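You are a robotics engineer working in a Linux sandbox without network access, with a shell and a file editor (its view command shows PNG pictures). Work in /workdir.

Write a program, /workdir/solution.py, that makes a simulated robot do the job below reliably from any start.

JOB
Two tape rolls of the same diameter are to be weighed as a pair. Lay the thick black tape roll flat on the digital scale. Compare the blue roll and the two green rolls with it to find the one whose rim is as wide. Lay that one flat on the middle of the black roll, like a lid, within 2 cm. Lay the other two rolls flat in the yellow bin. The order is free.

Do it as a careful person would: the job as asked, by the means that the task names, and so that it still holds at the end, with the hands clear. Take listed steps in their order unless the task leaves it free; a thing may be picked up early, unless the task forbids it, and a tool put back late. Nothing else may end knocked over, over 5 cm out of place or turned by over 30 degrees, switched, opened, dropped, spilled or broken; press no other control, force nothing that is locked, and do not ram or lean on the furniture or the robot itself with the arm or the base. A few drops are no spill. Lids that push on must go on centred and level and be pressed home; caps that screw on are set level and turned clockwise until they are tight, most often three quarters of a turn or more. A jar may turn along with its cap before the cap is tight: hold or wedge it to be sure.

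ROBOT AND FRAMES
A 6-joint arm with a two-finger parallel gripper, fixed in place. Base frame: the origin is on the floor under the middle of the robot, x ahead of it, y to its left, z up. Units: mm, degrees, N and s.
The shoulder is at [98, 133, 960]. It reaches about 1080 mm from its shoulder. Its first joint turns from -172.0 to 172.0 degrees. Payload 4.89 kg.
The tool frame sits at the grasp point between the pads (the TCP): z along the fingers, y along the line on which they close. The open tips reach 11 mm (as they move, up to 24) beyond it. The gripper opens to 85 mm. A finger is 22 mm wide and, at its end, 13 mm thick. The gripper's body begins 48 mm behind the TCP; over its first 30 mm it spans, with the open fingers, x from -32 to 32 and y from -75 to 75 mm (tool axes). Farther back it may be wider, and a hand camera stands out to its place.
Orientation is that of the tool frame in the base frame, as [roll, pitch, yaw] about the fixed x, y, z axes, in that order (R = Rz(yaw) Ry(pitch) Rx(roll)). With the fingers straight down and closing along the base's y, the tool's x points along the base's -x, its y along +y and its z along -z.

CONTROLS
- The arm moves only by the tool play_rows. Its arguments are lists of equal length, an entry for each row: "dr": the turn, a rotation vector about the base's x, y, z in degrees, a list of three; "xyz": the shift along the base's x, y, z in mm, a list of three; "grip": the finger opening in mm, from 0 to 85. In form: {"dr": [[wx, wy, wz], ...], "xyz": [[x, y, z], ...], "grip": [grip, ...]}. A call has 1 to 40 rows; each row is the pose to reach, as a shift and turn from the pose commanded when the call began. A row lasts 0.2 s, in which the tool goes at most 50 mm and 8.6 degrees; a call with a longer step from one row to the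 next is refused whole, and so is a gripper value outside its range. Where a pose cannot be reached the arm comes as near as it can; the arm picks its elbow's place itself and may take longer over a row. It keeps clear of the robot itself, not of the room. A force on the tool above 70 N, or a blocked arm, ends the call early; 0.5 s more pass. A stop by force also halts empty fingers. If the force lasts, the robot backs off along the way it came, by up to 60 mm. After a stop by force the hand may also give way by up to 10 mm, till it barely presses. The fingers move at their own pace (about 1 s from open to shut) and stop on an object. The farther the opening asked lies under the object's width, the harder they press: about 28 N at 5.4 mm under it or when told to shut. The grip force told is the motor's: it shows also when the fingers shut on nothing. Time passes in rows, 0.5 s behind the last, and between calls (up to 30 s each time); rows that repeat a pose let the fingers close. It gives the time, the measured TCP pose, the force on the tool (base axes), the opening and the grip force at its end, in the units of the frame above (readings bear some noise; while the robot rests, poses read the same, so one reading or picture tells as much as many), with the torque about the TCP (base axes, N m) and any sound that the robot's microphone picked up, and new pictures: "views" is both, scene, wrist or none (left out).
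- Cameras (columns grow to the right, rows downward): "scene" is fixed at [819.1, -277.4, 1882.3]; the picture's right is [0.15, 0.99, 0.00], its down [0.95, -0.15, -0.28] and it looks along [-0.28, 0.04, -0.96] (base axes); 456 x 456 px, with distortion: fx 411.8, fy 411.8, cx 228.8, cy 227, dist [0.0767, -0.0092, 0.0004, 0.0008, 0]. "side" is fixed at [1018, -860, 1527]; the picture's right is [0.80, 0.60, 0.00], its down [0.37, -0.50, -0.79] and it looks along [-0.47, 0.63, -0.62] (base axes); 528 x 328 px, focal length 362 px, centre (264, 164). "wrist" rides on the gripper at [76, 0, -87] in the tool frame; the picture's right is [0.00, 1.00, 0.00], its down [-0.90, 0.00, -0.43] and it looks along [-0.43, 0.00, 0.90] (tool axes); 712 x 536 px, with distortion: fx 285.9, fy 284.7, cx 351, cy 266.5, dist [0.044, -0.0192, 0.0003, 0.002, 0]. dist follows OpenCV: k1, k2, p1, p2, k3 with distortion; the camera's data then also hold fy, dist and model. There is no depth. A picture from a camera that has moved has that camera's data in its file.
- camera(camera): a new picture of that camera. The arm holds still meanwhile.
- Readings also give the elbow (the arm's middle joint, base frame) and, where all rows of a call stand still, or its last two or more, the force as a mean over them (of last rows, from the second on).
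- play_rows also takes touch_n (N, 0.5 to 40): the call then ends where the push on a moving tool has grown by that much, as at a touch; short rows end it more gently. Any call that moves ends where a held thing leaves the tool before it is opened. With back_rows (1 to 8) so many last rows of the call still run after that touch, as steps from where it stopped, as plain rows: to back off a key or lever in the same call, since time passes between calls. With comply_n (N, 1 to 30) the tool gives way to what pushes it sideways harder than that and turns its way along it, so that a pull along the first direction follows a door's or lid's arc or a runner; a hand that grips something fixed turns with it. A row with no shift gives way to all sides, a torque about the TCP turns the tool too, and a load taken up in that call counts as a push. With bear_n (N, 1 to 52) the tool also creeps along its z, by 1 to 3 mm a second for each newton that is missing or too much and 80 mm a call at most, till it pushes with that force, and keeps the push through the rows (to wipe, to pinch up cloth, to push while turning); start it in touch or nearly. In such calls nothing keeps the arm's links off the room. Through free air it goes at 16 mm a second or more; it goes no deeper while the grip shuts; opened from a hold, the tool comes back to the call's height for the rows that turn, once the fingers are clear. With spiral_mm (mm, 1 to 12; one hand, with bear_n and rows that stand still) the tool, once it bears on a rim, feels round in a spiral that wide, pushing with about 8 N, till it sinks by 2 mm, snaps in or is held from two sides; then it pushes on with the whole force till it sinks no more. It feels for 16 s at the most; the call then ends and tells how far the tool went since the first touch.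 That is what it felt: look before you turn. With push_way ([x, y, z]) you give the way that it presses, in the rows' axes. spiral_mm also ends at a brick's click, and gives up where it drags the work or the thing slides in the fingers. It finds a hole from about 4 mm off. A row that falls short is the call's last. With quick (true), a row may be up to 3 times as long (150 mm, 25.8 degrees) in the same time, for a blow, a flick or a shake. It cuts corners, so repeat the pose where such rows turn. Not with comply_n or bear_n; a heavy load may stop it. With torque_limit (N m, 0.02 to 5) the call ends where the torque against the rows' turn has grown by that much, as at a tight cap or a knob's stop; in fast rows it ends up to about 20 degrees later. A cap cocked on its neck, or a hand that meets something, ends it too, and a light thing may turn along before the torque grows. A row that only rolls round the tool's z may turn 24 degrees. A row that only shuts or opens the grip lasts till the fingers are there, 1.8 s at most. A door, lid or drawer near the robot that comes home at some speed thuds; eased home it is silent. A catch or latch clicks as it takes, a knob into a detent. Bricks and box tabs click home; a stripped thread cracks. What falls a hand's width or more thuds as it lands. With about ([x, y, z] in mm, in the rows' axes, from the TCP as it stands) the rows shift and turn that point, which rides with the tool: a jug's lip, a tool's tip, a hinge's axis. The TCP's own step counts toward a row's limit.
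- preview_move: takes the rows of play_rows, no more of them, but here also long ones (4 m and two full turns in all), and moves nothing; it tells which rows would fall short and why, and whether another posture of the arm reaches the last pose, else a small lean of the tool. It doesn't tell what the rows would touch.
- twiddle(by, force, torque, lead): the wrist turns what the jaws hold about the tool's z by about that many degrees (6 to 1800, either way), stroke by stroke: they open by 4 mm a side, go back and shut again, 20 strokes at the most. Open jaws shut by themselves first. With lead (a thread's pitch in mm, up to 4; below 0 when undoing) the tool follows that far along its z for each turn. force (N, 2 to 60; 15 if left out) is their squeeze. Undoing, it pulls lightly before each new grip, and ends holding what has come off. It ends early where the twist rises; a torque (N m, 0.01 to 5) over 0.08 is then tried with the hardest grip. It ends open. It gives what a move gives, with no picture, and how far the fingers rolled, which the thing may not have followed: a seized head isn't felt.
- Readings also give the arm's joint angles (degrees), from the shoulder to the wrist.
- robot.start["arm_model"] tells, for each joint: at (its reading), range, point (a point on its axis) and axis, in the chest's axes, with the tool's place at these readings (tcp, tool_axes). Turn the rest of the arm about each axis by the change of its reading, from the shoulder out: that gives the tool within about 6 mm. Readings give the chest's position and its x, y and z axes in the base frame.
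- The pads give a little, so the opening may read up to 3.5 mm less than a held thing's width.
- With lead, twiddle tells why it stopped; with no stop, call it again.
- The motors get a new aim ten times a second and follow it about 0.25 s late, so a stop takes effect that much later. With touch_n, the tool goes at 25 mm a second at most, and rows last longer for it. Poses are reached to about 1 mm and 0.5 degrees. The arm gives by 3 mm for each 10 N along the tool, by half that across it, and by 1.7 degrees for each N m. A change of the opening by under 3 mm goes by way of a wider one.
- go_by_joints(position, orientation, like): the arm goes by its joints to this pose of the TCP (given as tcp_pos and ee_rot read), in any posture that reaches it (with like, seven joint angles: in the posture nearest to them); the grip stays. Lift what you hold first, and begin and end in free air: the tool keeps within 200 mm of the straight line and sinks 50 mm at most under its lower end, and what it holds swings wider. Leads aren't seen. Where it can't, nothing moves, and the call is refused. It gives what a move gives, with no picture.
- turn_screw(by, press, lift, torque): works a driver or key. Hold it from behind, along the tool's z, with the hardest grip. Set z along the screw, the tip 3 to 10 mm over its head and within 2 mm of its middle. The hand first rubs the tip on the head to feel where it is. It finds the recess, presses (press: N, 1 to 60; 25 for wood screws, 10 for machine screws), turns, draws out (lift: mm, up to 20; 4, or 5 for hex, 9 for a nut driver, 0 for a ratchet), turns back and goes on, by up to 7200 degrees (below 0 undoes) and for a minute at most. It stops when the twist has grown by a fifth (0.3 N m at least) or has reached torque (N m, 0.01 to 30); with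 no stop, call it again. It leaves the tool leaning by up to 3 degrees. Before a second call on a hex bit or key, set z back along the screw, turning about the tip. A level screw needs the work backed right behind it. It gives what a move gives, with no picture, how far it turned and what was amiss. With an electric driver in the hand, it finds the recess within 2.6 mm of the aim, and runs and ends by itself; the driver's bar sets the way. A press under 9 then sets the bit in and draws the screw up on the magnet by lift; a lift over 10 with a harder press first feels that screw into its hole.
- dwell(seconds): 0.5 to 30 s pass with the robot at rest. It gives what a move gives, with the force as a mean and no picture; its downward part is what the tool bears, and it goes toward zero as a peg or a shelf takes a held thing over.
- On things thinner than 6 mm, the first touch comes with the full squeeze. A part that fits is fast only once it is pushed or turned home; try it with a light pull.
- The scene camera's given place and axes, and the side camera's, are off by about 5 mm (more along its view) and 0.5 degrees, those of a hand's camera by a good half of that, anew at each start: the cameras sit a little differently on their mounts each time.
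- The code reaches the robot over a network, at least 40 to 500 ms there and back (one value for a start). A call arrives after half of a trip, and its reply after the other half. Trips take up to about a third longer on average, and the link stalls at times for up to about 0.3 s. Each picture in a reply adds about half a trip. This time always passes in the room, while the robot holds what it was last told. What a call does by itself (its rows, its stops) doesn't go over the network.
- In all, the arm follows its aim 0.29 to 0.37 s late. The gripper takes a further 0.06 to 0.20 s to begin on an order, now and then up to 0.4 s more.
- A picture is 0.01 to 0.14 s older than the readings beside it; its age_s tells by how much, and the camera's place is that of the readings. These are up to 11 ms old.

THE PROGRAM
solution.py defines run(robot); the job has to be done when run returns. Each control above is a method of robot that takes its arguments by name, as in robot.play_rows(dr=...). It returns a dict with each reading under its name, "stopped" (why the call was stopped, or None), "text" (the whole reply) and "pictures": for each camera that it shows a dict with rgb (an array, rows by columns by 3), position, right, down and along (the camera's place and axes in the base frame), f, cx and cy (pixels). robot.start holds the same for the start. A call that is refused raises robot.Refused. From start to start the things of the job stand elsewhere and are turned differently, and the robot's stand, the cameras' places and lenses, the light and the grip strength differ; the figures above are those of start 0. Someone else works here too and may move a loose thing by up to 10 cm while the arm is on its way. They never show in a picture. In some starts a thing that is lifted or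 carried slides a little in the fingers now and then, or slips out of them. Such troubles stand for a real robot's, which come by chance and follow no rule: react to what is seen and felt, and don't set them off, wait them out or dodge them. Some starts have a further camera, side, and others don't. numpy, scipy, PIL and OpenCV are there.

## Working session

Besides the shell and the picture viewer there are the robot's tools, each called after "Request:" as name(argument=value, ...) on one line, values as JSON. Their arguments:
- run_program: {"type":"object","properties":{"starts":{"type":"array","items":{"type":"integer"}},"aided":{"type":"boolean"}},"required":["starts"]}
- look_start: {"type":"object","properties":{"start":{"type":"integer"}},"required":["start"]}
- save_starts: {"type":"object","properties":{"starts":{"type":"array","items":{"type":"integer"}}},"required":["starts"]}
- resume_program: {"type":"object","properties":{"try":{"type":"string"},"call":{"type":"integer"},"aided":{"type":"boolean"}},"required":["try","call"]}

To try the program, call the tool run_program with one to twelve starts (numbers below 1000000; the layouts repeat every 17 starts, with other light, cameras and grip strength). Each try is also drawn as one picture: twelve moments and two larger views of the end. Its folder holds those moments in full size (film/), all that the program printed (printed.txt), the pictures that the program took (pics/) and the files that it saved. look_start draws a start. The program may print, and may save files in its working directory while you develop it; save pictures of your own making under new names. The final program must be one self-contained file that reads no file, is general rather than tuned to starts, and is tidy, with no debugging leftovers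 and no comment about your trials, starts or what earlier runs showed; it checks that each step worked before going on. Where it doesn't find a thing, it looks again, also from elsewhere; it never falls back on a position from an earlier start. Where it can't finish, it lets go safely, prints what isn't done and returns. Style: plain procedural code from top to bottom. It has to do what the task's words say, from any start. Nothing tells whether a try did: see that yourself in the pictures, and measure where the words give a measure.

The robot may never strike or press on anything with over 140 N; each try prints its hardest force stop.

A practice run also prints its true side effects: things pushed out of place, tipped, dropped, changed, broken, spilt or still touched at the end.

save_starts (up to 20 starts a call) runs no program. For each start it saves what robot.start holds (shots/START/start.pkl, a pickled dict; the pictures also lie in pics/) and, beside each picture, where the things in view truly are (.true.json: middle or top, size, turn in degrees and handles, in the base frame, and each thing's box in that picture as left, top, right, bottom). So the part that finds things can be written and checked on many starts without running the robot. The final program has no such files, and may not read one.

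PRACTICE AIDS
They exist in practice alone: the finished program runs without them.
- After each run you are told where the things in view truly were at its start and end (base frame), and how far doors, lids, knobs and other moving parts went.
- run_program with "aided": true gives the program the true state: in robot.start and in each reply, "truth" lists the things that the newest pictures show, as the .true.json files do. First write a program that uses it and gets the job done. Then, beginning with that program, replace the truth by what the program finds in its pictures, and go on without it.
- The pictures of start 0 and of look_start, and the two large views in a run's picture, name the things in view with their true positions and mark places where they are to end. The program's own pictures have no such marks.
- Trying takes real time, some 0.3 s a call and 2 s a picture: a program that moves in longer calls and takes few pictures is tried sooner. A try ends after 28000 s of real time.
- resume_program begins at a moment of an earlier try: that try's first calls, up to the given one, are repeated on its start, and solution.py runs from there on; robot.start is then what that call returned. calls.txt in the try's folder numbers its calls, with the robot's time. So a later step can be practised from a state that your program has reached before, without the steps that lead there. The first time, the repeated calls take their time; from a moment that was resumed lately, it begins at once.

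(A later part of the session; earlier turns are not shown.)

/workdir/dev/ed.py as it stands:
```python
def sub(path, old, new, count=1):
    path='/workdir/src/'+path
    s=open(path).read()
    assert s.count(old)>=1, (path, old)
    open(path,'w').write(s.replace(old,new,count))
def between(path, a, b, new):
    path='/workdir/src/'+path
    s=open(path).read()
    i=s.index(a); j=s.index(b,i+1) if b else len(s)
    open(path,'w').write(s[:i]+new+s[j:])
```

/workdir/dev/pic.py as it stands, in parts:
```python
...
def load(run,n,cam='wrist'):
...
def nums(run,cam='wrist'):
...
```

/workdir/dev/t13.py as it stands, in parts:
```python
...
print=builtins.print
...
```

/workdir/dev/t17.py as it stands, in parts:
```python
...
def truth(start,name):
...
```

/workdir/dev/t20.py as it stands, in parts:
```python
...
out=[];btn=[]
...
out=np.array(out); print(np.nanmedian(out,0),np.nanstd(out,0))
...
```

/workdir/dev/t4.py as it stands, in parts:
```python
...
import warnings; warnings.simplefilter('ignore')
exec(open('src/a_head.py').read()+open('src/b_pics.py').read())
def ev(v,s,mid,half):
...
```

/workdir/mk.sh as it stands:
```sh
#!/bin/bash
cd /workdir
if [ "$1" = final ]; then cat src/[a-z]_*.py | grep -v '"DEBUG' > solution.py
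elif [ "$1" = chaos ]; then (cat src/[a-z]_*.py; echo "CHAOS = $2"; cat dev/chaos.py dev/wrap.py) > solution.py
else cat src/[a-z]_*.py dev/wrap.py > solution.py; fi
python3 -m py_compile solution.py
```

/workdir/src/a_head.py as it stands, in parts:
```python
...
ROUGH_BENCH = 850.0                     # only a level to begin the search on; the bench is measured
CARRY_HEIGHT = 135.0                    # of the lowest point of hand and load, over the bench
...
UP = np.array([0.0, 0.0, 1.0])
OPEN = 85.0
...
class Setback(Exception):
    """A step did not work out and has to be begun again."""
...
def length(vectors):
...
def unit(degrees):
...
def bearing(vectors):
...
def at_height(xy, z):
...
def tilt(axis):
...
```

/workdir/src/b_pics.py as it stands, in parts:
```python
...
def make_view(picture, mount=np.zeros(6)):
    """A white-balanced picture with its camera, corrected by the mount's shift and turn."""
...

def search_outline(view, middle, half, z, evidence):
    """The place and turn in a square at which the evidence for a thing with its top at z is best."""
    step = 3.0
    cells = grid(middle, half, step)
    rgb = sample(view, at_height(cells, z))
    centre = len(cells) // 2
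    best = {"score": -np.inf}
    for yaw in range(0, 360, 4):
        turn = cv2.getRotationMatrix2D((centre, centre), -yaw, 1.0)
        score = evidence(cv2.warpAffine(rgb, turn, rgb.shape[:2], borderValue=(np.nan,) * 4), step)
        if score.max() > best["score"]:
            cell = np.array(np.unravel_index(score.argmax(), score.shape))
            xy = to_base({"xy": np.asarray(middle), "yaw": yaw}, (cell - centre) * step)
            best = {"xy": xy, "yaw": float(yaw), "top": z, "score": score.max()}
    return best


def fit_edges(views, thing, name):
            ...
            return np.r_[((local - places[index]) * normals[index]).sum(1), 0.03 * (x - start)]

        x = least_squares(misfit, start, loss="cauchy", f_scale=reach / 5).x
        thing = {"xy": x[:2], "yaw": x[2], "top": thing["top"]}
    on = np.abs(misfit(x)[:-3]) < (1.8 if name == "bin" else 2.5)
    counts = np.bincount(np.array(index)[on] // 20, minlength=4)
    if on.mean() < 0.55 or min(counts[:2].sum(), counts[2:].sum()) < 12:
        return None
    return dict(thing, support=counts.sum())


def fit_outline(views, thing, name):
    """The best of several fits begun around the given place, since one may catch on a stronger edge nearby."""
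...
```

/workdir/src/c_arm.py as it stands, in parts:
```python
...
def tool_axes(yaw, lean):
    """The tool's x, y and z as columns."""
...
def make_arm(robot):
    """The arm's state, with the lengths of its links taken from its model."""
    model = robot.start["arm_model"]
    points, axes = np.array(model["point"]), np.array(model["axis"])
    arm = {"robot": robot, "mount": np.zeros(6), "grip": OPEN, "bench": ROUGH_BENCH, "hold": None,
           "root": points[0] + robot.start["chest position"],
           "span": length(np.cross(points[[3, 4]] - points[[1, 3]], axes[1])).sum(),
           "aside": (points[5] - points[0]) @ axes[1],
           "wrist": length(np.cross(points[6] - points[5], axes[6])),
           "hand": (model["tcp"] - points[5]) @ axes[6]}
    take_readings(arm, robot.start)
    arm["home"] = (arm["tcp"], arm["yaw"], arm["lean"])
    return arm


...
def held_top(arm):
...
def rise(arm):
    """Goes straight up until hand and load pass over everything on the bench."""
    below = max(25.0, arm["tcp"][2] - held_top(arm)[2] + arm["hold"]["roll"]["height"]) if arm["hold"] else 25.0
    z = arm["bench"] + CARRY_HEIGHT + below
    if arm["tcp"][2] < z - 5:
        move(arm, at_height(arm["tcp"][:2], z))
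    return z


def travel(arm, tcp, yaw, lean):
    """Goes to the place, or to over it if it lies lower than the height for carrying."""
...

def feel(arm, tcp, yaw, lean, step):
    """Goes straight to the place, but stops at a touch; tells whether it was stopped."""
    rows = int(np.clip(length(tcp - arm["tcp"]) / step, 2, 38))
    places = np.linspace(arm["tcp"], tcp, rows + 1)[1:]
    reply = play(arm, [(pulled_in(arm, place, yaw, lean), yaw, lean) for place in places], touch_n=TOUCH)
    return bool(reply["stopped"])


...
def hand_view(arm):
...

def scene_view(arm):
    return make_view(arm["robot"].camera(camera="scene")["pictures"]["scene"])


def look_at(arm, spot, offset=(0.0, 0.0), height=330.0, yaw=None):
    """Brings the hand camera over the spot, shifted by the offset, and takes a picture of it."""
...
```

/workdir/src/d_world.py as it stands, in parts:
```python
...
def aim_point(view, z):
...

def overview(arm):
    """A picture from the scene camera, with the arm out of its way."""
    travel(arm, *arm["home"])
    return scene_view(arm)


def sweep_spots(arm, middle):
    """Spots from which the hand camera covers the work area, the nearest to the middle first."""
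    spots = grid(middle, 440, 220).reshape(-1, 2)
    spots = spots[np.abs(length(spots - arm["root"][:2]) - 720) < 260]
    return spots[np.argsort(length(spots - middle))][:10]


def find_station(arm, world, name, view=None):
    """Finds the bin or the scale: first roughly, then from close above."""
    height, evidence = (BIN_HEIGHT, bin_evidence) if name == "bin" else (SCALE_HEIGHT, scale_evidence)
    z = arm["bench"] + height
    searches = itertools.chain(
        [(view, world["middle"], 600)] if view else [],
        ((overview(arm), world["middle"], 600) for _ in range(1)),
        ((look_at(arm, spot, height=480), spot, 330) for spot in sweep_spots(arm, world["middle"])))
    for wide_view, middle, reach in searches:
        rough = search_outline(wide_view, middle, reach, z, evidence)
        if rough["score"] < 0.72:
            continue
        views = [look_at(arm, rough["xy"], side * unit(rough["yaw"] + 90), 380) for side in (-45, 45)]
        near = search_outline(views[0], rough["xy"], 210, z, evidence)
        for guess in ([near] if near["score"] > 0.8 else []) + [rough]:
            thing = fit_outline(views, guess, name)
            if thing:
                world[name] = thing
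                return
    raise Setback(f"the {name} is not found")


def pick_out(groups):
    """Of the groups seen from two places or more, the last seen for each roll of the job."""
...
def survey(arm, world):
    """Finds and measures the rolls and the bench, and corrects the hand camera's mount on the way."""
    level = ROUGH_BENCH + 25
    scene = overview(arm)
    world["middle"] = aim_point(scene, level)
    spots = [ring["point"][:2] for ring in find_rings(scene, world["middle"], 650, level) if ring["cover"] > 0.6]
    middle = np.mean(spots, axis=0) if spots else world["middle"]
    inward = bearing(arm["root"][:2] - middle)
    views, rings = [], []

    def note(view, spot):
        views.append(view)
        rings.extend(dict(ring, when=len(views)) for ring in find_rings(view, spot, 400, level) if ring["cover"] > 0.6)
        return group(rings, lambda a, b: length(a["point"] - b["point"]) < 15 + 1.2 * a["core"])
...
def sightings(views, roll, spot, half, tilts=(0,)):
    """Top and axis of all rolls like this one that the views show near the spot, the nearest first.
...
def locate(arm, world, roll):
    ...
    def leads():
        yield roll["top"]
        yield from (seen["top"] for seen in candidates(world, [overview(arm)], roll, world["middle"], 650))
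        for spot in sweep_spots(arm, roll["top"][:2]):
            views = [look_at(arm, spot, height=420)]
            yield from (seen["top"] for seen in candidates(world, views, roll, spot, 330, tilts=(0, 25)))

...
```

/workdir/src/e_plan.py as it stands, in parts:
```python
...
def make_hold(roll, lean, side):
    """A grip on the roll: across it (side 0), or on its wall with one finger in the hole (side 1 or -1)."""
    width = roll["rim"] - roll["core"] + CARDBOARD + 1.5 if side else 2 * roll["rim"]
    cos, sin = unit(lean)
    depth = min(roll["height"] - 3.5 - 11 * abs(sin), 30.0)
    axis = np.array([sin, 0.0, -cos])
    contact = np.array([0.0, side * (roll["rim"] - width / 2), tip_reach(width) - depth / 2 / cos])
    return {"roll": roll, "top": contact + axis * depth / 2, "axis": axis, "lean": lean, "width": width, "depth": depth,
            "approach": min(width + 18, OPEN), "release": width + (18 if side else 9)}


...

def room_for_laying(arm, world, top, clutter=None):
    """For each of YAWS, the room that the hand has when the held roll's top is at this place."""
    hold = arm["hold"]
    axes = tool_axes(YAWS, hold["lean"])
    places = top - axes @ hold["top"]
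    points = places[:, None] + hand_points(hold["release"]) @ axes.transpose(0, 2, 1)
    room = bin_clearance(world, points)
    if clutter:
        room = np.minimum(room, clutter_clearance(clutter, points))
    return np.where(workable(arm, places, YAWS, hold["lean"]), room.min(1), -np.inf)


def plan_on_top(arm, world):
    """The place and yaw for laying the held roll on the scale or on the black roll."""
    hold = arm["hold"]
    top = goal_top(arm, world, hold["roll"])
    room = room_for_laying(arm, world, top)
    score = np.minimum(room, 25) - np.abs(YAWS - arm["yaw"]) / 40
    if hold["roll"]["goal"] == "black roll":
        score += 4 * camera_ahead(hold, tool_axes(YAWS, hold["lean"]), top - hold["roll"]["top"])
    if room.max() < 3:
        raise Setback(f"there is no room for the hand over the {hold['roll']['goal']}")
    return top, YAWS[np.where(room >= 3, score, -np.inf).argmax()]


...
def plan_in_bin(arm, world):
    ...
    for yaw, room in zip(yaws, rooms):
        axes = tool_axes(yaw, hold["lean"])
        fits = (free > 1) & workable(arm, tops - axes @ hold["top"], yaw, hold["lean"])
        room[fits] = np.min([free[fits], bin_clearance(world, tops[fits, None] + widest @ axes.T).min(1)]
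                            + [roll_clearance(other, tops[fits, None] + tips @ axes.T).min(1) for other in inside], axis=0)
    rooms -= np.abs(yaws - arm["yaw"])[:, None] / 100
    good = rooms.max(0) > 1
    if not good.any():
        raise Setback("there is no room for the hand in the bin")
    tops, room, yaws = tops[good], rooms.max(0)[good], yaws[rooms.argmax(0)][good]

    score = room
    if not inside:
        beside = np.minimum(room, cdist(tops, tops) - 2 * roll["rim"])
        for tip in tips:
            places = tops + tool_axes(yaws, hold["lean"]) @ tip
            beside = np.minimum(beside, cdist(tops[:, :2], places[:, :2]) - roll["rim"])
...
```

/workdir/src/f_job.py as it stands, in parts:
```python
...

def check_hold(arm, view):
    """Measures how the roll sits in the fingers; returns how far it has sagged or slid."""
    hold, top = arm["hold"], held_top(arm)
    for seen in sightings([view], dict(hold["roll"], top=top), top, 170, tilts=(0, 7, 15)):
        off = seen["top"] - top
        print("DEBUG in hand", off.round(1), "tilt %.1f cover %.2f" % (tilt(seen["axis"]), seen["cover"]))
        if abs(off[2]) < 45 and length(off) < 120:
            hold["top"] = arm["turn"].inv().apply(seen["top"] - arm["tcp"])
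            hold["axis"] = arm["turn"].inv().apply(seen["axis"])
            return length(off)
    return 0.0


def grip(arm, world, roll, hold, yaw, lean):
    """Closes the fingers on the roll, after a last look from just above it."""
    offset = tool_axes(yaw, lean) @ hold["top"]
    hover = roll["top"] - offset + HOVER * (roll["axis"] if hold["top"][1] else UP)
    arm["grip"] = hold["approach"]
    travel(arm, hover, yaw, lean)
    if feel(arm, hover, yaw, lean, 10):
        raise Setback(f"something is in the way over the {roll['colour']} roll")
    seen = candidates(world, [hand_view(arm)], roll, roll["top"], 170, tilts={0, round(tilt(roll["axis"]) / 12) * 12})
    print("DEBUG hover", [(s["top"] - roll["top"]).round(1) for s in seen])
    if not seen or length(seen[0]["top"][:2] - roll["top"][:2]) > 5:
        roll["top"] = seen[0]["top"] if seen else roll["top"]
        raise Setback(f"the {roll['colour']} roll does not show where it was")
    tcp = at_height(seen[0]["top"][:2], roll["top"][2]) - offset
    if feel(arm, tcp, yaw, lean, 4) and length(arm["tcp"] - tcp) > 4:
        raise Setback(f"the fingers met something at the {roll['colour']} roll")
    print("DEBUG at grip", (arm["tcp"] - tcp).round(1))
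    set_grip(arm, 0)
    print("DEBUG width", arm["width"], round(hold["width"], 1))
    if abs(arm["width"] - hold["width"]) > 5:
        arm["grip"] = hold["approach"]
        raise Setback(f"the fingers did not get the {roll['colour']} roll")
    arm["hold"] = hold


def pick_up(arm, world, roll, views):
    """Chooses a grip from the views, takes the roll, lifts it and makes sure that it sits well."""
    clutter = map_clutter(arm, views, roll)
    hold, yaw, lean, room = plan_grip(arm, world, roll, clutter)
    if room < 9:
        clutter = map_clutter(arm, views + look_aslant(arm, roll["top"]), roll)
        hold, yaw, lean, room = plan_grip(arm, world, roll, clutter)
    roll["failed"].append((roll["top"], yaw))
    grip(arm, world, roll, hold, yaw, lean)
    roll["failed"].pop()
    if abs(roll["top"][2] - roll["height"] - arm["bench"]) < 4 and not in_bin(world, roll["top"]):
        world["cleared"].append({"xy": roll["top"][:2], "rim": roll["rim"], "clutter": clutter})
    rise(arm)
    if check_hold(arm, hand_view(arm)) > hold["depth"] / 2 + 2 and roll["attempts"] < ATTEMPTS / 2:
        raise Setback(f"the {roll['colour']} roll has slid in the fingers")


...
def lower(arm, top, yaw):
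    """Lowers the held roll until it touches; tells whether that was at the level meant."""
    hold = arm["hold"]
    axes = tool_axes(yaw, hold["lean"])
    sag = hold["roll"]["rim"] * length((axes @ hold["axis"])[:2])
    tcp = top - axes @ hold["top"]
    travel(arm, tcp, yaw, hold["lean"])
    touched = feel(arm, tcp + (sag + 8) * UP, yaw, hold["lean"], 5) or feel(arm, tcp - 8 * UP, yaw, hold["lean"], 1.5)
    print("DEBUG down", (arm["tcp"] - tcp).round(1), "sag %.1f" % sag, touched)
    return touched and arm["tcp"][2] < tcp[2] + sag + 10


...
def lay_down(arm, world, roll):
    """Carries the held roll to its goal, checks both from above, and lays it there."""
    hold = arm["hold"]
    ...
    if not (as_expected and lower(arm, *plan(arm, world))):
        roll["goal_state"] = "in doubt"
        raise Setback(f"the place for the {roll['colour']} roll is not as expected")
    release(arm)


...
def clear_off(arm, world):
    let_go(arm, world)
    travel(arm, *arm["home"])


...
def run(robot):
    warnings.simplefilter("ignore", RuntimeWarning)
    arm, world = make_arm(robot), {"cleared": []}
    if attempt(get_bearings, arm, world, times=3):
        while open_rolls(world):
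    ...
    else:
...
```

```bash
cd /workdir && python3 - <<'EOF'
import sys;sys.path.insert(0,'dev')
from ed import *
# parking
sub('c_arm.py','''    arm["home"] = (arm["tcp"], arm["yaw"], arm["lean"])
''','')
sub('c_arm.py','''def feel(arm,''','''def park(arm, middle):
    """Swings the arm high up to the side of the work area, toward the robot's front."""
    swing = bearing(middle - arm["root"][:2])
    swing -= 45 * np.sign(swing)
    place = at_height(arm["root"][:2] + 470 * unit(swing), arm["bench"] + 340)
    travel(arm, place, np.clip(arm["yaw"], swing + 60, swing + 270), 0.0)


def feel(arm,''')
sub('c_arm.py','''def scene_view(arm):
    return make_view(arm["robot"].camera(camera="scene")["pictures"]["scene"])


''','')
between('d_world.py','def overview','def sweep_spots','''def overview(arm, world):
    """A picture from the scene camera, with the arm out of its way."""
    park(arm, world["middle"])
    return make_view(arm["robot"].camera(camera="scene")["pictures"]["scene"])


''')
sub('d_world.py','''    scene = overview(arm)
    world["middle"] = aim_point(scene, level)
''','''    scene = overview(arm, world)
''')
sub('d_world.py','[overview(arm)]','[overview(arm, world)]')
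sub('f_job.py','''    travel(arm, *arm["home"])''','''    park(arm, world["middle"])''')
sub('f_job.py','''    arm, world = make_arm(robot), {"cleared": []}
''','''    arm = make_arm(robot)
    world = {"middle": aim_point(make_view(robot.start["pictures"]["scene"]), ROUGH_BENCH), "cleared": []}
''')
# stations
between('d_world.py','    searches = itertools.chain(','    raise Setback(f"the {name} is not found")','''    searches = itertools.chain(
        [(view, world["middle"], 600)] if view else [],
        ((overview(arm, world), world["middle"], 600) for _ in range(2)),
        ((look_at(arm, spot, height=480), spot, 330) for spot in sweep_spots(arm, world["middle"])))
    mistaken = []
    for wide_view, middle, reach in searches:
        rough = search_outline(wide_view, middle, reach, z, evidence, mistaken)
        print("DEBUG rough", name, rough)
        if rough["score"] < 0.72:
            continue
        views = [look_at(arm, rough["xy"], side * unit(rough["yaw"] + 90), 380) for side in (-45, 45)]
        near = search_outline(views[0], rough["xy"], 210, z, evidence)
        for guess in ([near] if near["score"] > 0.8 else []) + [rough]:
            thing = fit_outline(views, guess, name)
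            if thing and thing["support"] > 0.6:
                world[name] = thing
                return
        mistaken.append(rough["xy"])
''')
sub('b_pics.py','def search_outline(view, middle, half, z, evidence):','def search_outline(view, middle, half, z, evidence, left_out=()):')
sub('b_pics.py','''    centre = len(cells) // 2
''','''    for place in left_out:
        rgb[length(cells - place) < 130] = np.nan
    centre = len(cells) // 2
''')
sub('b_pics.py','support=counts.sum())','support=on.sum() / len(places) / len(views))')
# doubt
sub('e_plan.py','''def room_for_laying''','''def doubt_goal(roll, reason):
    """A setback after which the roll's goal is looked for anew."""
    roll["goal_state"] = "in doubt"
    return Setback(reason)


def room_for_laying''')
sub('e_plan.py','''raise Setback(f"there is no room for the hand over''','''raise doubt_goal(hold["roll"], f"there is no room for the hand over''')
sub('e_plan.py','''raise Setback("there is no room for the hand in the bin")''','''raise doubt_goal(roll, "there is no room for the hand in the bin")''')
sub('f_job.py','''        roll["goal_state"] = "in doubt"
        raise Setback(f"the place''','''        raise doubt_goal(roll, f"the place''')
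# hold
between('f_job.py','def check_hold','def grip(','''def check_hold(arm, view):
    """Measures how the roll sits in the fingers; tells whether it has stayed about where it was."""
    hold, top = arm["hold"], held_top(arm)
    for seen in sightings([view], dict(hold["roll"], top=top), top, 170, tilts=(0, 7, 15)):
        slid = length(seen["top"] - top)
        print("DEBUG in hand", (seen["top"] - top).round(1), "tilt %.1f cover %.2f" % (tilt(seen["axis"]), seen["cover"]))
        if slid < (60 if seen["cover"] > 0.7 else 6):
            hold["top"] = arm["turn"].inv().apply(seen["top"] - arm["tcp"])
            hold["sag"] = hold["roll"]["rim"] * length(np.cross(seen["axis"], arm["turn"].apply(hold["axis"])))
            return slid < hold["depth"] / 2 + 2
    print("DEBUG in hand unknown")
    hold["sag"] = 0.4 * hold["roll"]["rim"]
    return False


''')
sub('f_job.py','''if check_hold(arm, hand_view(arm)) > hold["depth"] / 2 + 2 and roll''','''if not check_hold(arm, hand_view(arm)) and roll''')
sub('f_job.py','''    hold = arm["hold"]
    axes = tool_axes(yaw, hold["lean"])
    sag = hold["roll"]["rim"] * length((axes @ hold["axis"])[:2])
    tcp = top - axes @ hold["top"]
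    travel(arm, tcp, yaw, hold["lean"])
    touched = feel(arm, tcp + (sag + 8) * UP, yaw, hold["lean"], 5) or feel(arm, tcp - 8 * UP, yaw, hold["lean"], 1.5)
''','''    lean, sag = arm["hold"]["lean"], arm["hold"]["sag"]
    tcp = top - tool_axes(yaw, lean) @ arm["hold"]["top"]
    travel(arm, tcp, yaw, lean)
    touched = feel(arm, tcp + (sag + 8) * UP, yaw, lean, 5) or feel(arm, tcp - 8 * UP, yaw, lean, 1.5)
''')
sub('e_plan.py','''    return {"roll": roll, "top": contact + axis * depth / 2, "axis": axis, "lean": lean, "width": width, "depth": depth,
            "approach": min(width + 18, OPEN), "release": width + (18 if side else 9)}''','''    return {"roll": roll, "top": contact + axis * depth / 2, "axis": axis, "sag": 0.0, "lean": lean, "depth": depth,
            "width": width, "approach": min(width + 18, OPEN), "release": width + (18 if side else 9)}''')
sub('c_arm.py','''    below = max(25.0, arm["tcp"][2] - held_top(arm)[2] + arm["hold"]["roll"]["height"]) if arm["hold"] else 25.0
    z = arm["bench"] + CARRY_HEIGHT + below
''','''    hold = arm["hold"]
    below = arm["tcp"][2] - held_top(arm)[2] + hold["roll"]["height"] + hold["sag"] if hold else 0.0
    z = arm["bench"] + CARRY_HEIGHT + max(below, 25.0)
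''')
EOF
./mk.sh; cat > dev/t26.py <<'EOF'
"""margins of the scene search: true score and best false score"""
import sys;sys.path.insert(0,'/workdir/dev')
from t17 import *
for d in sorted(glob.glob('/workdir/runs/0*_start*'))[int(sys.argv[1])::2]:
    run=os.path.basename(d); start=int(run.split('start')[1])
    if run[:3] not in sys.argv[2].split(','): continue
    v=make_view(load(run,nums(run,'scene')[1],'scene')); mid=aim_point(v,850.); out=[]
    for name,z,ev in (('scale',868.,scale_evidence),('bin',960.,bin_evidence)):
        t=truth(start,name)
        a=search_outline(v,t['xy'],190,z,ev); b=search_outline(v,mid,600,z,ev,[t['xy']])
        out.append('%s true %.2f e%.0f dy%.0f false %.2f at %s'%(name,a['score'],length(a['xy']-t['xy']),(a['yaw']-t['yaw']+180)%360-180,b['score'],b['xy'].round()))
    print(run,mid.round(),*out)
EOF
(OMP_NUM_THREADS=1 python3 dev/t26.py 0 019,009 > /tmp/a0 & OMP_NUM_THREADS=1 python3 dev/t26.py 1 019,009 > /tmp/a1; wait); cat /tmp/a0 /tmp/a1
```

```text
009_start120 [ 484. -325.] scale true 1.00 e18 dy-1 false 0.71 at [784.  69.] bin true 1.00 e16 dy-179 false 0.02 at [ 773. -659.]
009_start125 [ 498. -202.] scale true 1.00 e0 dy-1 false 0.61 at [ 608. -172.] bin true 0.87 e4 dy1 false 0.03 at [ 710. -510.]
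009_start134 [ 474. -297.] scale true 1.00 e6 dy-1 false 0.64 at [445.  16.] bin true 1.00 e3 dy179 false 0.03 at [ 625. -506.]
009_start137 [ 459. -366.] scale true 0.94 e7 dy-1 false 0.71 at [ 928. -687.] bin true 1.00 e9 dy-179 false 0.03 at [ 600. -502.]
009_start142 [ 483. -303.] scale true 0.93 e9 dy-1 false 0.73 at [ 871. -767.] bin true 1.00 e8 dy-179 false 0.06 at [ 696. -468.]
009_start151 [ 444. -292.] scale true 0.99 e4 dy-1 false 0.63 at [309. -38.] bin true 1.00 e4 dy179 false 0.00 at [ 580. -535.]
019_start201 [ 517. -324.] scale true 0.91 e9 dy-1 false 0.65 at [362. -93.] bin true 1.00 e3 dy0 false 0.02 at [ 651. -471.]
019_start203 [ 494. -300.] scale true 1.00 e13 dy-1 false 0.64 at [ 868. -773.] bin true 1.00 e15 dy-1 false 0.02 at [ 666. -517.]
019_start205 [ 520. -325.] scale true 0.96 e12 dy-1 false 0.60 at [331. -52.] bin true 1.00 e12 dy-179 false 0.02 at [ 638. -512.]
019_start207 [ 531. -356.] scale true 0.98 e15 dy-1 false 0.61 at [ 267. -237.] bin true 0.99 e15 dy179 false 0.03 at [ 662. -534.]
019_start209 [ 485. -330.] scale true 1.00 e9 dy-1 false 0.68 at [ 879. -774.] bin true 1.00 e8 dy1 false 0.03 at [ 672. -526.]
019_start215 [ 526. -280.] scale true 0.83 e13 dy-1 false 0.71 at [41. 97.] bin true 1.00 e11 dy0 false 0.03 at [ 712. -512.]
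009_start119 [ 537. -279.] scale true 0.97 e3 dy-1 false 0.68 at [ 707. -409.] bin true 1.00 e0 dy-1 false 0.03 at [ 700. -439.]
009_start123 [ 511. -264.] scale true 0.98 e9 dy-1 false 0.75 at [ 875. -722.] bin true 0.99 e3 dy179 false 0.03 at [ 508. -540.]
009_start130 [ 576. -234.] scale true 0.97 e17 dy-1 false 0.65 at [ 654. -740.] bin true 1.00 e13 dy0 false 0.03 at [ 714. -502.]
009_start136 [ 515. -248.] scale true 0.99 e18 dy-1 false 0.69 at [595. -87.] bin true 1.00 e15 dy-1 false 0.02 at [ 849. -580.]
009_start140 [ 534. -169.] scale true 1.00 e9 dy-1 false 0.63 at [ 162. -518.] bin true 1.00 e7 dy-1 false 0.03 at [ 677. -435.]
009_start147 [ 549. -270.] scale true 0.98 e13 dy-1 false 0.71 at [ 846. -773.] bin true 1.00 e8 dy0 false 0.03 at [ 712. -501.]
019_start200 [ 550. -244.] scale true 1.00 e9 dy-1 false 0.62 at [ 277. -216.] bin true 1.00 e9 dy0 false 0.03 at [ 735. -432.]
019_start202 [ 453. -355.] scale true 1.00 e9 dy-1 false 0.58 at [438.  83.] bin true 1.00 e16 dy179 false 0.03 at [ 599. -485.]
019_start204 [ 558. -256.] scale true 0.66 e174 dy11 false 0.76 at [ 888. -739.] bin true 1.00 e9 dy-1 false 0.03 at [ 800. -560.]
019_start206 [ 357. -381.] scale true 0.98 e4 dy-1 false 0.58 at [ 783. -447.] bin true 0.89 e6 dy179 false 0.03 at [ 567. -472.]
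019_start208 [ 463. -242.] scale true 0.98 e7 dy-1 false 0.72 at [ 885. -690.] bin true 1.00 e7 dy-1 false 0.03 at [ 844. -559.]
019_start210 [ 589. -289.] scale true 0.96 e6 dy-1 false 0.63 at [ 610. -177.] bin true 1.00 e7 dy-179 false 0.07 at [ 720. -479.]
```

```bash
cd /workdir && python3 - <<'EOF'
import sys;sys.path.insert(0,'dev')
from ed import *
sub('d_world.py','rough["score"] < 0.72','rough["score"] < 0.6')
sub('d_world.py','thing["support"] > 0.6:','thing["support"] > 0.65:')
EOF
./mk.sh
```

```text
(no output)
```

Request:
run_program(starts=[204,211,212,213,214,216,217,218,219,220,221,222])

```text
start 204: the program ran to its end; ended at 544 s after 203 calls; force stops 0; side effects: none; picture: runs/020_start204/film.png
truly, at the start (base frame, mm): duct tape middle [508.0, -224.0, 874.0], turned 27.0 degrees; digital scale pan top [416.0, -373.0, 868.0], turned -135.0 degrees; masking tape middle [680.0, 23.0, 862.0], turned -33.0 degrees; insulating tape middle [805.0, -208.0, 859.0], turned -162.0 degrees; done bin top [590.0, -527.0, 854.0], turned 45.0 degrees; insulating tape middle [865.0, -428.0, 859.0], turned -127.0 degrees; digital scale middle [403.0, -361.0, 859.0], turned -135.0 degrees; digital scale tare button middle [303.0, -339.0, 869.0], slid to -0.0 (shut 0.0, open 2.0); finished parts bin middle [590.0, -527.0, 905.0], turned 45.0 degrees; pre-inked stamp middle [757.0, -290.0, 889.0], turned -135.0 degrees
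truly, at the end (base frame, mm): duct tape middle [415.0, -373.0, 892.0], turned 23.0 degrees; digital scale pan top [416.0, -373.0, 868.0], turned -135.0 degrees; masking tape middle [415.0, -373.0, 928.0], turned -74.0 degrees; insulating tape middle [591.0, -566.0, 863.0], turned -67.0 degrees; done bin top [590.0, -527.0, 854.0], turned 45.0 degrees; insulating tape middle [592.0, -492.0, 863.0], turned -22.0 degrees
truly, parts that move: digital scale tare button slides from 0 (shut) to 2 (open) mm: -0 at the start, -0 to -0 on the way, -0 at the end; printer lid turns from 0 (shut) to 88 (open) degrees: -0 at the start, -0 to -0 on the way, -0 at the end; PRINT key slides from 0 (shut) to 3 (open) mm: -0 at the start, -0 to -0 on the way, -0 at the end; printer's switch turns from 0 (shut) to 90 (open) degrees: 0 at the start, 0 to 0 on the way, 0 at the end; heater's switch turns from 0 (shut) to 90 (open) degrees: 0 at the start, 0 to 0 on the way, 0 at the end
Rims: black 114 mm, blue 110 mm, green 61 mm, green 61 mm
Setback: the black roll has slid in the fingers.
Setback: the black roll slipped out of the fingers.
Setback: the black roll does not show where it was.
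Setback: the blue roll slipped out of the fingers.
Setback: the green roll has slid in the fingers.
Done.

start 211: the program ran to its end; ended at 336 s after 121 calls; force stops 0; side effects: none; picture: runs/020_start211/film.png
truly, at the start (base frame, mm): duct tape middle [516.0, -205.0, 874.0], turned 43.0 degrees; digital scale pan top [381.0, -409.0, 868.0], turned -135.0 degrees; masking tape middle [667.0, -10.0, 862.0], turned 100.0 degrees; insulating tape middle [675.0, -198.0, 859.0], turned 77.0 degrees; done bin top [572.0, -599.0, 854.0], turned -142.0 degrees; insulating tape middle [866.0, -292.0, 859.0], turned 141.0 degrees
truly, at the end (base frame, mm): duct tape middle [380.0, -409.0, 892.0], turned 44.0 degrees; digital scale pan top [381.0, -409.0, 868.0], turned -135.0 degrees; masking tape middle [380.0, -410.0, 928.0], turned 101.0 degrees; insulating tape middle [567.0, -637.0, 863.0], turned 115.0 degrees; done bin top [572.0, -599.0, 854.0], turned -142.0 degrees; insulating tape middle [578.0, -563.0, 863.0], turned -92.0 degrees
truly, parts that move: digital scale tare button slides from 0 (shut) to 2 (open) mm: -0 at the start, -0 to -0 on the way, -0 at the end; PRINT key slides from 0 (shut) to 3 (open) mm: -0 at the start, -0 to -0 on the way, -0 at the end; printer lid turns from 0 (shut) to 88 (open) degrees: -0 at the start, -0 to -0 on the way, -0 at the end; printer's switch turns from 0 (shut) to 90 (open) degrees: 0 at the start, 0 to 0 on the way, 0 at the end; heater's switch turns from 0 (shut) to 90 (open) degrees: 0 at the start, 0 to 0 on the way, 0 at the end
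Rims: black 114 mm, blue 111 mm, green 62 mm, green 62 mm
Done.

start 212: the program ran to its end; ended at 365 s after 147 calls; force stops 0; side effects: none; picture: runs/020_start212/film.png
truly, at the start (base frame, mm): duct tape middle [427.0, -195.0, 874.0], turned -52.0 degrees; digital scale pan top [345.0, -373.0, 868.0], turned -135.0 degrees; masking tape middle [640.0, -33.0, 862.0], turned -74.0 degrees; insulating tape middle [625.0, -417.0, 859.0], turned 58.0 degrees; done bin top [475.0, -573.0, 854.0], turned 55.0 degrees; insulating tape middle [742.0, -126.0, 859.0], turned 65.0 degrees
truly, at the end (base frame, mm): duct tape middle [345.0, -372.0, 892.0], turned -30.0 degrees; digital scale pan top [345.0, -373.0, 868.0], turned -135.0 degrees; masking tape middle [345.0, -373.0, 928.0], turned -82.0 degrees; insulating tape middle [476.0, -611.0, 863.0], turned -138.0 degrees; done bin top [475.0, -573.0, 854.0], turned 55.0 degrees; insulating tape middle [471.0, -536.0, 863.0], turned -100.0 degrees
truly, parts that move: printer lid turns from 0 (shut) to 88 (open) degrees: -0 at the start, -0 to -0 on the way, -0 at the end; digital scale tare button slides from 0 (shut) to 2 (open) mm: -0 at the start, -0 to -0 on the way, -0 at the end; PRINT key slides from 0 (shut) to 3 (open) mm: -0 at the start, -0 to -0 on the way, -0 at the end; printer's switch turns from 0 (shut) to 90 (open) degrees: 0 at the start, 0 to 0 on the way, 0 at the end; heater's switch turns from 0 (shut) to 90 (open) degrees: 0 at the start, 0 to 0 on the way, 0 at the end
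Rims: black 115 mm, blue 112 mm, green 62 mm, green 62 mm
Setback: the black roll slipped out of the fingers.
Setback: the green roll slipped out of the fingers.
Done.

start 213: the program ran to its end; ended at 283 s after 97 calls; force stops 0; side effects: none; picture: runs/020_start213/film.png
truly, at the start (base frame, mm): duct tape middle [520.0, -173.0, 874.0], turned 55.0 degrees; digital scale pan top [345.0, -373.0, 868.0], turned -135.0 degrees; masking tape middle [740.0, -28.0, 862.0], turned 94.0 degrees; insulating tape middle [613.0, -467.0, 859.0], turned 54.0 degrees; done bin top [514.0, -606.0, 854.0], turned -124.0 degrees; insulating tape middle [796.0, -428.0, 859.0], turned -118.0 degrees; digital scale middle [332.0, -360.0, 859.0], turned -135.0 degrees; pre-inked stamp middle [686.0, -290.0, 889.0], turned -135.0 degrees; date stamp middle [725.0, -385.0, 891.0], turned -135.0 degrees; digital scale tare button middle [233.0, -339.0, 869.0], slid to -0.0 (shut 0.0, open 2.0); finished parts bin middle [514.0, -606.0, 905.0], turned -124.0 degrees; marker plate middle [665.0, -516.0, 851.0], turned -43.0 degrees; marker plate middle [718.0, -463.0, 851.0], turned -49.0 degrees
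truly, at the end (base frame, mm): duct tape middle [520.0, -173.0, 874.0], turned 55.0 degrees; digital scale pan top [345.0, -373.0, 868.0], turned -135.0 degrees; masking tape middle [740.0, -28.0, 862.0], turned 94.0 degrees; insulating tape middle [613.0, -467.0, 859.0], turned 54.0 degrees; done bin top [514.0, -606.0, 854.0], turned -124.0 degrees; insulating tape middle [796.0, -428.0, 859.0], turned -118.0 degrees
truly, parts that move: digital scale tare button slides from 0 (shut) to 2 (open) mm: -0 at the start, -0 to -0 on the way, -0 at the end; printer lid turns from 0 (shut) to 88 (open) degrees: -0 at the start, -0 to -0 on the way, -0 at the end; PRINT key slides from 0 (shut) to 3 (open) mm: -0 at the start, -0 to -0 on the way, -0 at the end; heater's switch turns from 0 (shut) to 90 (open) degrees: 0 at the start, 0 to 0 on the way, 0 at the end; printer's switch turns from 0 (shut) to 90 (open) degrees: 0 at the start, 0 to 0 on the way, 0 at the end; press lever turns from 0 (shut) to 85 (open) degrees: -0 at the start, -0 to -0 on the way, -0 at the end; press ram slides from 0 (shut) to 30 (open) mm: -0 at the start, -0 to -0 on the way, -0 at the end
Rims: black 115 mm, blue 113 mm, green 62 mm, green 62 mm
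Setback: the bin is not found.
Setback: the bin is not found.
Setback: the bin is not found.
Not done: no roll has been laid.

start 214: the program ran to its end; ended at 358 s after 121 calls; force stops 0; side effects: none; picture: runs/020_start214/film.png
truly, at the start (base frame, mm): duct tape middle [578.0, -217.0, 874.0], turned 34.0 degrees; digital scale pan top [380.0, -338.0, 868.0], turned -135.0 degrees; masking tape middle [725.0, 25.0, 862.0], turned -110.0 degrees; insulating tape middle [676.0, -419.0, 859.0], turned -173.0 degrees; done bin top [537.0, -552.0, 854.0], turned 45.0 degrees; insulating tape middle [874.0, -191.0, 859.0], turned -151.0 degrees; digital scale tare button middle [268.0, -303.0, 869.0], slid to -0.0 (shut 0.0, open 2.0); digital scale middle [368.0, -325.0, 859.0], turned -135.0 degrees
truly, at the end (base frame, mm): duct tape middle [380.0, -338.0, 892.0], turned 32.0 degrees; digital scale pan top [380.0, -338.0, 868.0], turned -135.0 degrees; masking tape middle [379.0, -339.0, 928.0], turned -109.0 degrees; insulating tape middle [573.0, -549.0, 863.0], turned -28.0 degrees; done bin top [537.0, -552.0, 854.0], turned 45.0 degrees; insulating tape middle [498.0, -549.0, 863.0], turned 155.0 degrees
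truly, parts that move: digital scale tare button slides from 0 (shut) to 2 (open) mm: -0 at the start, -0 to -0 on the way, -0 at the end; printer lid turns from 0 (shut) to 88 (open) degrees: -0 at the start, -0 to -0 on the way, -0 at the end; heater's switch turns from 0 (shut) to 90 (open) degrees: 0 at the start, 0 to 0 on the way, 0 at the end; PRINT key slides from 0 (shut) to 3 (open) mm: -0 at the start, -0 to -0 on the way, -0 at the end; printer's switch turns from 0 (shut) to 90 (open) degrees: 0 at the start, 0 to 0 on the way, 0 at the end
Rims: black 115 mm, blue 112 mm, green 62 mm, green 62 mm
Done.

start 216: the program ran to its end; ended at 347 s after 141 calls; force stops 0; side effects: none; picture: runs/020_start216/film.png
truly, at the start (base frame, mm): duct tape middle [515.0, -177.0, 874.0], turned 47.0 degrees; digital scale pan top [381.0, -409.0, 868.0], turned -135.0 degrees; masking tape middle [787.0, -30.0, 862.0], turned -45.0 degrees; insulating tape middle [582.0, -288.0, 859.0], turned -77.0 degrees; done bin top [543.0, -652.0, 854.0], turned 51.0 degrees; insulating tape middle [698.0, -164.0, 859.0], turned -180.0 degrees; digital scale tare button middle [268.0, -374.0, 869.0], slid to -0.0 (shut 0.0, open 2.0); digital scale middle [368.0, -396.0, 859.0], turned -135.0 degrees
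truly, at the end (base frame, mm): duct tape middle [381.0, -410.0, 892.0], turned 46.0 degrees; digital scale pan top [381.0, -409.0, 868.0], turned -135.0 degrees; masking tape middle [379.0, -411.0, 928.0], turned -39.0 degrees; insulating tape middle [537.0, -614.0, 863.0], turned 134.0 degrees; done bin top [543.0, -652.0, 854.0], turned 51.0 degrees; insulating tape middle [546.0, -691.0, 863.0], turned 171.0 degrees
truly, parts that move: digital scale tare button slides from 0 (shut) to 2 (open) mm: -0 at the start, -0 to -0 on the way, -0 at the end; PRINT key slides from 0 (shut) to 3 (open) mm: -0 at the start, -0 to -0 on the way, -0 at the end; printer's switch turns from 0 (shut) to 90 (open) degrees: 0 at the start, 0 to 0 on the way, 0 at the end; printer lid turns from 0 (shut) to 88 (open) degrees: -0 at the start, -0 to -0 on the way, -0 at the end
Rims: black 114 mm, blue 111 mm, green 61 mm, green 61 mm
Setback: the fingers did not get the blue roll.
Done.

start 217: the program ran to its end; ended at 410 s after 155 calls; force stops 0; side effects: none; picture: runs/020_start217/film.png
truly, at the start (base frame, mm): duct tape middle [567.0, -194.0, 874.0], turned 69.0 degrees; digital scale pan top [451.0, -409.0, 868.0], turned -135.0 degrees; masking tape middle [764.0, -31.0, 862.0], turned -127.0 degrees; insulating tape middle [733.0, -211.0, 859.0], turned 142.0 degrees; done bin top [594.0, -623.0, 854.0], turned 40.0 degrees; insulating tape middle [868.0, -100.0, 859.0], turned 144.0 degrees; digital scale tare button middle [339.0, -374.0, 869.0], slid to -0.0 (shut 0.0, open 2.0); digital scale middle [439.0, -396.0, 859.0], turned -135.0 degrees; finished parts bin middle [594.0, -623.0, 905.0], turned 40.0 degrees
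truly, at the end (base frame, mm): duct tape middle [451.0, -409.0, 892.0], turned 68.0 degrees; digital scale pan top [451.0, -409.0, 868.0], turned -135.0 degrees; masking tape middle [450.0, -409.0, 928.0], turned -127.0 degrees; insulating tape middle [633.0, -627.0, 863.0], turned -35.0 degrees; done bin top [594.0, -623.0, 854.0], turned 40.0 degrees; insulating tape middle [559.0, -619.0, 863.0], turned -31.0 degrees
truly, parts that move: digital scale tare button slides from 0 (shut) to 2 (open) mm: -0 at the start, -0 to -0 on the way, -0 at the end; PRINT key slides from 0 (shut) to 3 (open) mm: -0 at the start, -0 to -0 on the way, -0 at the end; printer's switch turns from 0 (shut) to 90 (open) degrees: 0 at the start, 0 to 0 on the way, 0 at the end; printer lid turns from 0 (shut) to 88 (open) degrees: -0 at the start, -0 to -0 on the way, -0 at the end
Rims: black 114 mm, blue 111 mm, green 61 mm, green 61 mm
Setback: the green roll slipped out of the fingers.
Setback: the green roll has slid in the fingers.
Done.

start 218: the program ran to its end; ended at 329 s after 121 calls; force stops 0; side effects: none; picture: runs/020_start218/film.png
truly, at the start (base frame, mm): duct tape middle [499.0, -259.0, 874.0], turned -113.0 degrees; digital scale pan top [381.0, -409.0, 868.0], turned -135.0 degrees; masking tape middle [777.0, 26.0, 862.0], turned -37.0 degrees; insulating tape middle [601.0, -369.0, 859.0], turned 15.0 degrees; done bin top [538.0, -671.0, 854.0], turned 44.0 degrees; insulating tape middle [861.0, -263.0, 859.0], turned -89.0 degrees; digital scale middle [368.0, -396.0, 859.0], turned -135.0 degrees; pre-inked stamp middle [721.0, -325.0, 889.0], turned -135.0 degrees; digital scale tare button middle [268.0, -374.0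, 869.0], slid to -0.0 (shut 0.0, open 2.0); date stamp middle [760.0, -420.0, 891.0], turned -135.0 degrees
truly, at the end (base frame, mm): duct tape middle [381.0, -409.0, 892.0], turned -114.0 degrees; digital scale pan top [381.0, -409.0, 868.0], turned -135.0 degrees; masking tape middle [379.0, -410.0, 928.0], turned -38.0 degrees; insulating tape middle [500.0, -671.0, 863.0], turned 39.0 degrees; done bin top [538.0, -671.0, 854.0], turned 44.0 degrees; insulating tape middle [574.0, -669.0, 863.0], turned 56.0 degrees
truly, parts that move: digital scale tare button slides from 0 (shut) to 2 (open) mm: -0 at the start, -0 to -0 on the way, -0 at the end; printer lid turns from 0 (shut) to 88 (open) degrees: -0 at the start, -0 to -0 on the way, -0 at the end; heater's switch turns from 0 (shut) to 90 (open) degrees: 0 at the start, 0 to 0 on the way, 0 at the end; PRINT key slides from 0 (shut) to 3 (open) mm: -0 at the start, -0 to -0 on the way, -0 at the end; printer's switch turns from 0 (shut) to 90 (open) degrees: 0 at the start, 0 to 0 on the way, 0 at the end
Rims: black 114 mm, blue 112 mm, green 62 mm, green 62 mm
Done.

start 219: the program ran to its end; ended at 356 s after 136 calls; force stops 0; side effects: none; picture: runs/020_start219/film.png
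truly, at the start (base frame, mm): duct tape middle [521.0, -327.0, 874.0], turned -2.0 degrees; digital scale pan top [345.0, -444.0, 868.0], turned -135.0 degrees; masking tape middle [659.0, -220.0, 862.0], turned -77.0 degrees; insulating tape middle [612.0, -484.0, 859.0], turned 146.0 degrees; done bin top [484.0, -594.0, 854.0], turned -47.0 degrees; insulating tape middle [759.0, -300.0, 859.0], turned 137.0 degrees; earth lead middle [871.0, -142.0, 853.0]
truly, at the end (base frame, mm): duct tape middle [345.0, -444.0, 892.0], turned 0.0 degrees; digital scale pan top [345.0, -444.0, 868.0], turned -135.0 degrees; masking tape middle [344.0, -444.0, 928.0], turned -75.0 degrees; insulating tape middle [481.0, -558.0, 863.0], turned 48.0 degrees; done bin top [484.0, -594.0, 854.0], turned -47.0 degrees; insulating tape middle [484.0, -633.0, 863.0], turned -80.0 degrees
truly, parts that move: printer lid turns from 0 (shut) to 88 (open) degrees: -0 at the start, -0 to -0 on the way, -0 at the end; PRINT key slides from 0 (shut) to 3 (open) mm: -0 at the start, -0 to -0 on the way, -0 at the end; digital scale tare button slides from 0 (shut) to 2 (open) mm: -0 at the start, -0 to -0 on the way, -0 at the end; printer's switch turns from 0 (shut) to 90 (open) degrees: 0 at the start, 0 to 0 on the way, 0 at the end
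Rims: black 114 mm, blue 111 mm, green 62 mm, green 62 mm
Setback: the black roll does not show where it was.
Done.

start 220: the program ran to its end; ended at 378 s after 141 calls; force stops 0; side effects: none; picture: runs/020_start220/film.png
truly, at the start (base frame, mm): duct tape middle [631.0, -304.0, 874.0], turned 56.0 degrees; digital scale pan top [416.0, -444.0, 868.0], turned -135.0 degrees; masking tape middle [681.0, -112.0, 862.0], turned 106.0 degrees; insulating tape middle [684.0, -528.0, 859.0], turned 65.0 degrees; done bin top [573.0, -657.0, 854.0], turned 45.0 degrees; insulating tape middle [819.0, -217.0, 859.0], turned 41.0 degrees; pre-inked stamp middle [757.0, -360.0, 889.0], turned -135.0 degrees; digital scale middle [403.0, -431.0, 859.0], turned -135.0 degrees
truly, at the end (base frame, mm): duct tape middle [416.0, -445.0, 892.0], turned 60.0 degrees; digital scale pan top [416.0, -444.0, 868.0], turned -135.0 degrees; masking tape middle [415.0, -446.0, 928.0], turned 94.0 degrees; insulating tape middle [575.0, -620.0, 863.0], turned -140.0 degrees; done bin top [573.0, -657.0, 854.0], turned 45.0 degrees; insulating tape middle [573.0, -696.0, 863.0], turned 26.0 degrees
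truly, parts that move: printer lid turns from 0 (shut) to 88 (open) degrees: -0 at the start, -0 to -0 on the way, -0 at the end; digital scale tare button slides from 0 (shut) to 2 (open) mm: -0 at the start, -0 to -0 on the way, -0 at the end; PRINT key slides from 0 (shut) to 3 (open) mm: -0 at the start, -0 to -0 on the way, -0 at the end; printer's switch turns from 0 (shut) to 90 (open) degrees: 0 at the start, 0 to 0 on the way, 0 at the end
Rims: black 113 mm, blue 111 mm, green 61 mm, green 61 mm
Setback: the blue roll slipped out of the fingers.
Done.

start 221: the program ran to its end; ended at 374 s after 126 calls; force stops 0; side effects: none; picture: runs/020_start221/film.png
truly, at the start (base frame, mm): duct tape middle [508.0, -224.0, 874.0], turned 28.0 degrees; digital scale pan top [416.0, -373.0, 868.0], turned -135.0 degrees; masking tape middle [680.0, 24.0, 862.0], turned -33.0 degrees; insulating tape middle [805.0, -208.0, 859.0], turned -162.0 degrees; done bin top [591.0, -527.0, 854.0], turned 45.0 degrees; insulating tape middle [865.0, -427.0, 859.0], turned -127.0 degrees; digital scale middle [403.0, -360.0, 859.0], turned -135.0 degrees; digital scale tare button middle [303.0, -339.0, 869.0], slid to -0.0 (shut 0.0, open 2.0); finished parts bin middle [591.0, -527.0, 905.0], turned 45.0 degrees; pre-inked stamp middle [757.0, -290.0, 889.0], turned -135.0 degrees; date stamp middle [796.0, -385.0, 891.0], turned -135.0 degrees
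truly, at the end (base frame, mm): duct tape middle [415.0, -374.0, 892.0], turned 28.0 degrees; digital scale pan top [416.0, -373.0, 868.0], turned -135.0 degrees; masking tape middle [414.0, -374.0, 928.0], turned -59.0 degrees; insulating tape middle [555.0, -531.0, 863.0], turned -32.0 degrees; done bin top [591.0, -527.0, 854.0], turned 45.0 degrees; insulating tape middle [628.0, -526.0, 863.0], turned -22.0 degrees
truly, parts that move: digital scale tare button slides from 0 (shut) to 2 (open) mm: -0 at the start, -0 to -0 on the way, -0 at the end; printer lid turns from 0 (shut) to 88 (open) degrees: -0 at the start, -0 to -0 on the way, -0 at the end; PRINT key slides from 0 (shut) to 3 (open) mm: -0 at the start, -0 to -0 on the way, -0 at the end; printer's switch turns from 0 (shut) to 90 (open) degrees: 0 at the start, 0 to 0 on the way, 0 at the end; heater's switch turns from 0 (shut) to 90 (open) degrees: 0 at the start, 0 to 0 on the way, 0 at the end
Rims: black 114 mm, blue 111 mm, green 61 mm, green 61 mm
Done.

start 222: the program ran to its end; ended at 315 s after 121 calls; force stops 0; side effects: none; picture: runs/020_start222/film.png
truly, at the start (base frame, mm): duct tape middle [625.0, -205.0, 874.0], turned -134.0 degrees; digital scale pan top [345.0, -444.0, 868.0], turned -135.0 degrees; masking tape middle [732.0, -50.0, 862.0], turned -55.0 degrees; insulating tape middle [743.0, -290.0, 859.0], turned 82.0 degrees; done bin top [482.0, -655.0, 854.0], turned -153.0 degrees; insulating tape middle [821.0, -528.0, 859.0], turned -101.0 degrees; digital scale middle [333.0, -431.0, 859.0], turned -135.0 degrees; digital scale tare button middle [233.0, -409.0, 869.0], slid to -0.0 (shut 0.0, open 2.0); pre-inked stamp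 middle [686.0, -360.0, 889.0], turned -135.0 degrees; date stamp middle [725.0, -456.0, 891.0], turned -135.0 degrees; finished parts bin middle [482.0, -655.0, 905.0], turned -153.0 degrees
truly, at the end (base frame, mm): duct tape middle [345.0, -445.0, 892.0], turned -139.0 degrees; digital scale pan top [345.0, -444.0, 868.0], turned -135.0 degrees; masking tape middle [345.0, -446.0, 928.0], turned -68.0 degrees; insulating tape middle [469.0, -693.0, 863.0], turned 69.0 degrees; done bin top [482.0, -655.0, 854.0], turned -153.0 degrees; insulating tape middle [496.0, -621.0, 863.0], turned -5.0 degrees
truly, parts that move: digital scale tare button slides from 0 (shut) to 2 (open) mm: -0 at the start, -0 to -0 on the way, -0 at the end; heater's switch turns from 0 (shut) to 90 (open) degrees: 0 at the start, 0 to 0 on the way, 0 at the end; PRINT key slides from 0 (shut) to 3 (open) mm: -0 at the start, -0 to -0 on the way, -0 at the end; printer's switch turns from 0 (shut) to 90 (open) degrees: 0 at the start, 0 to 0 on the way, 0 at the end; printer lid turns from 0 (shut) to 88 (open) degrees: -0 at the start, -0 to -0 on the way, -0 at the end
Rims: black 114 mm, blue 111 mm, green 62 mm, green 62 mm
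Done.
```

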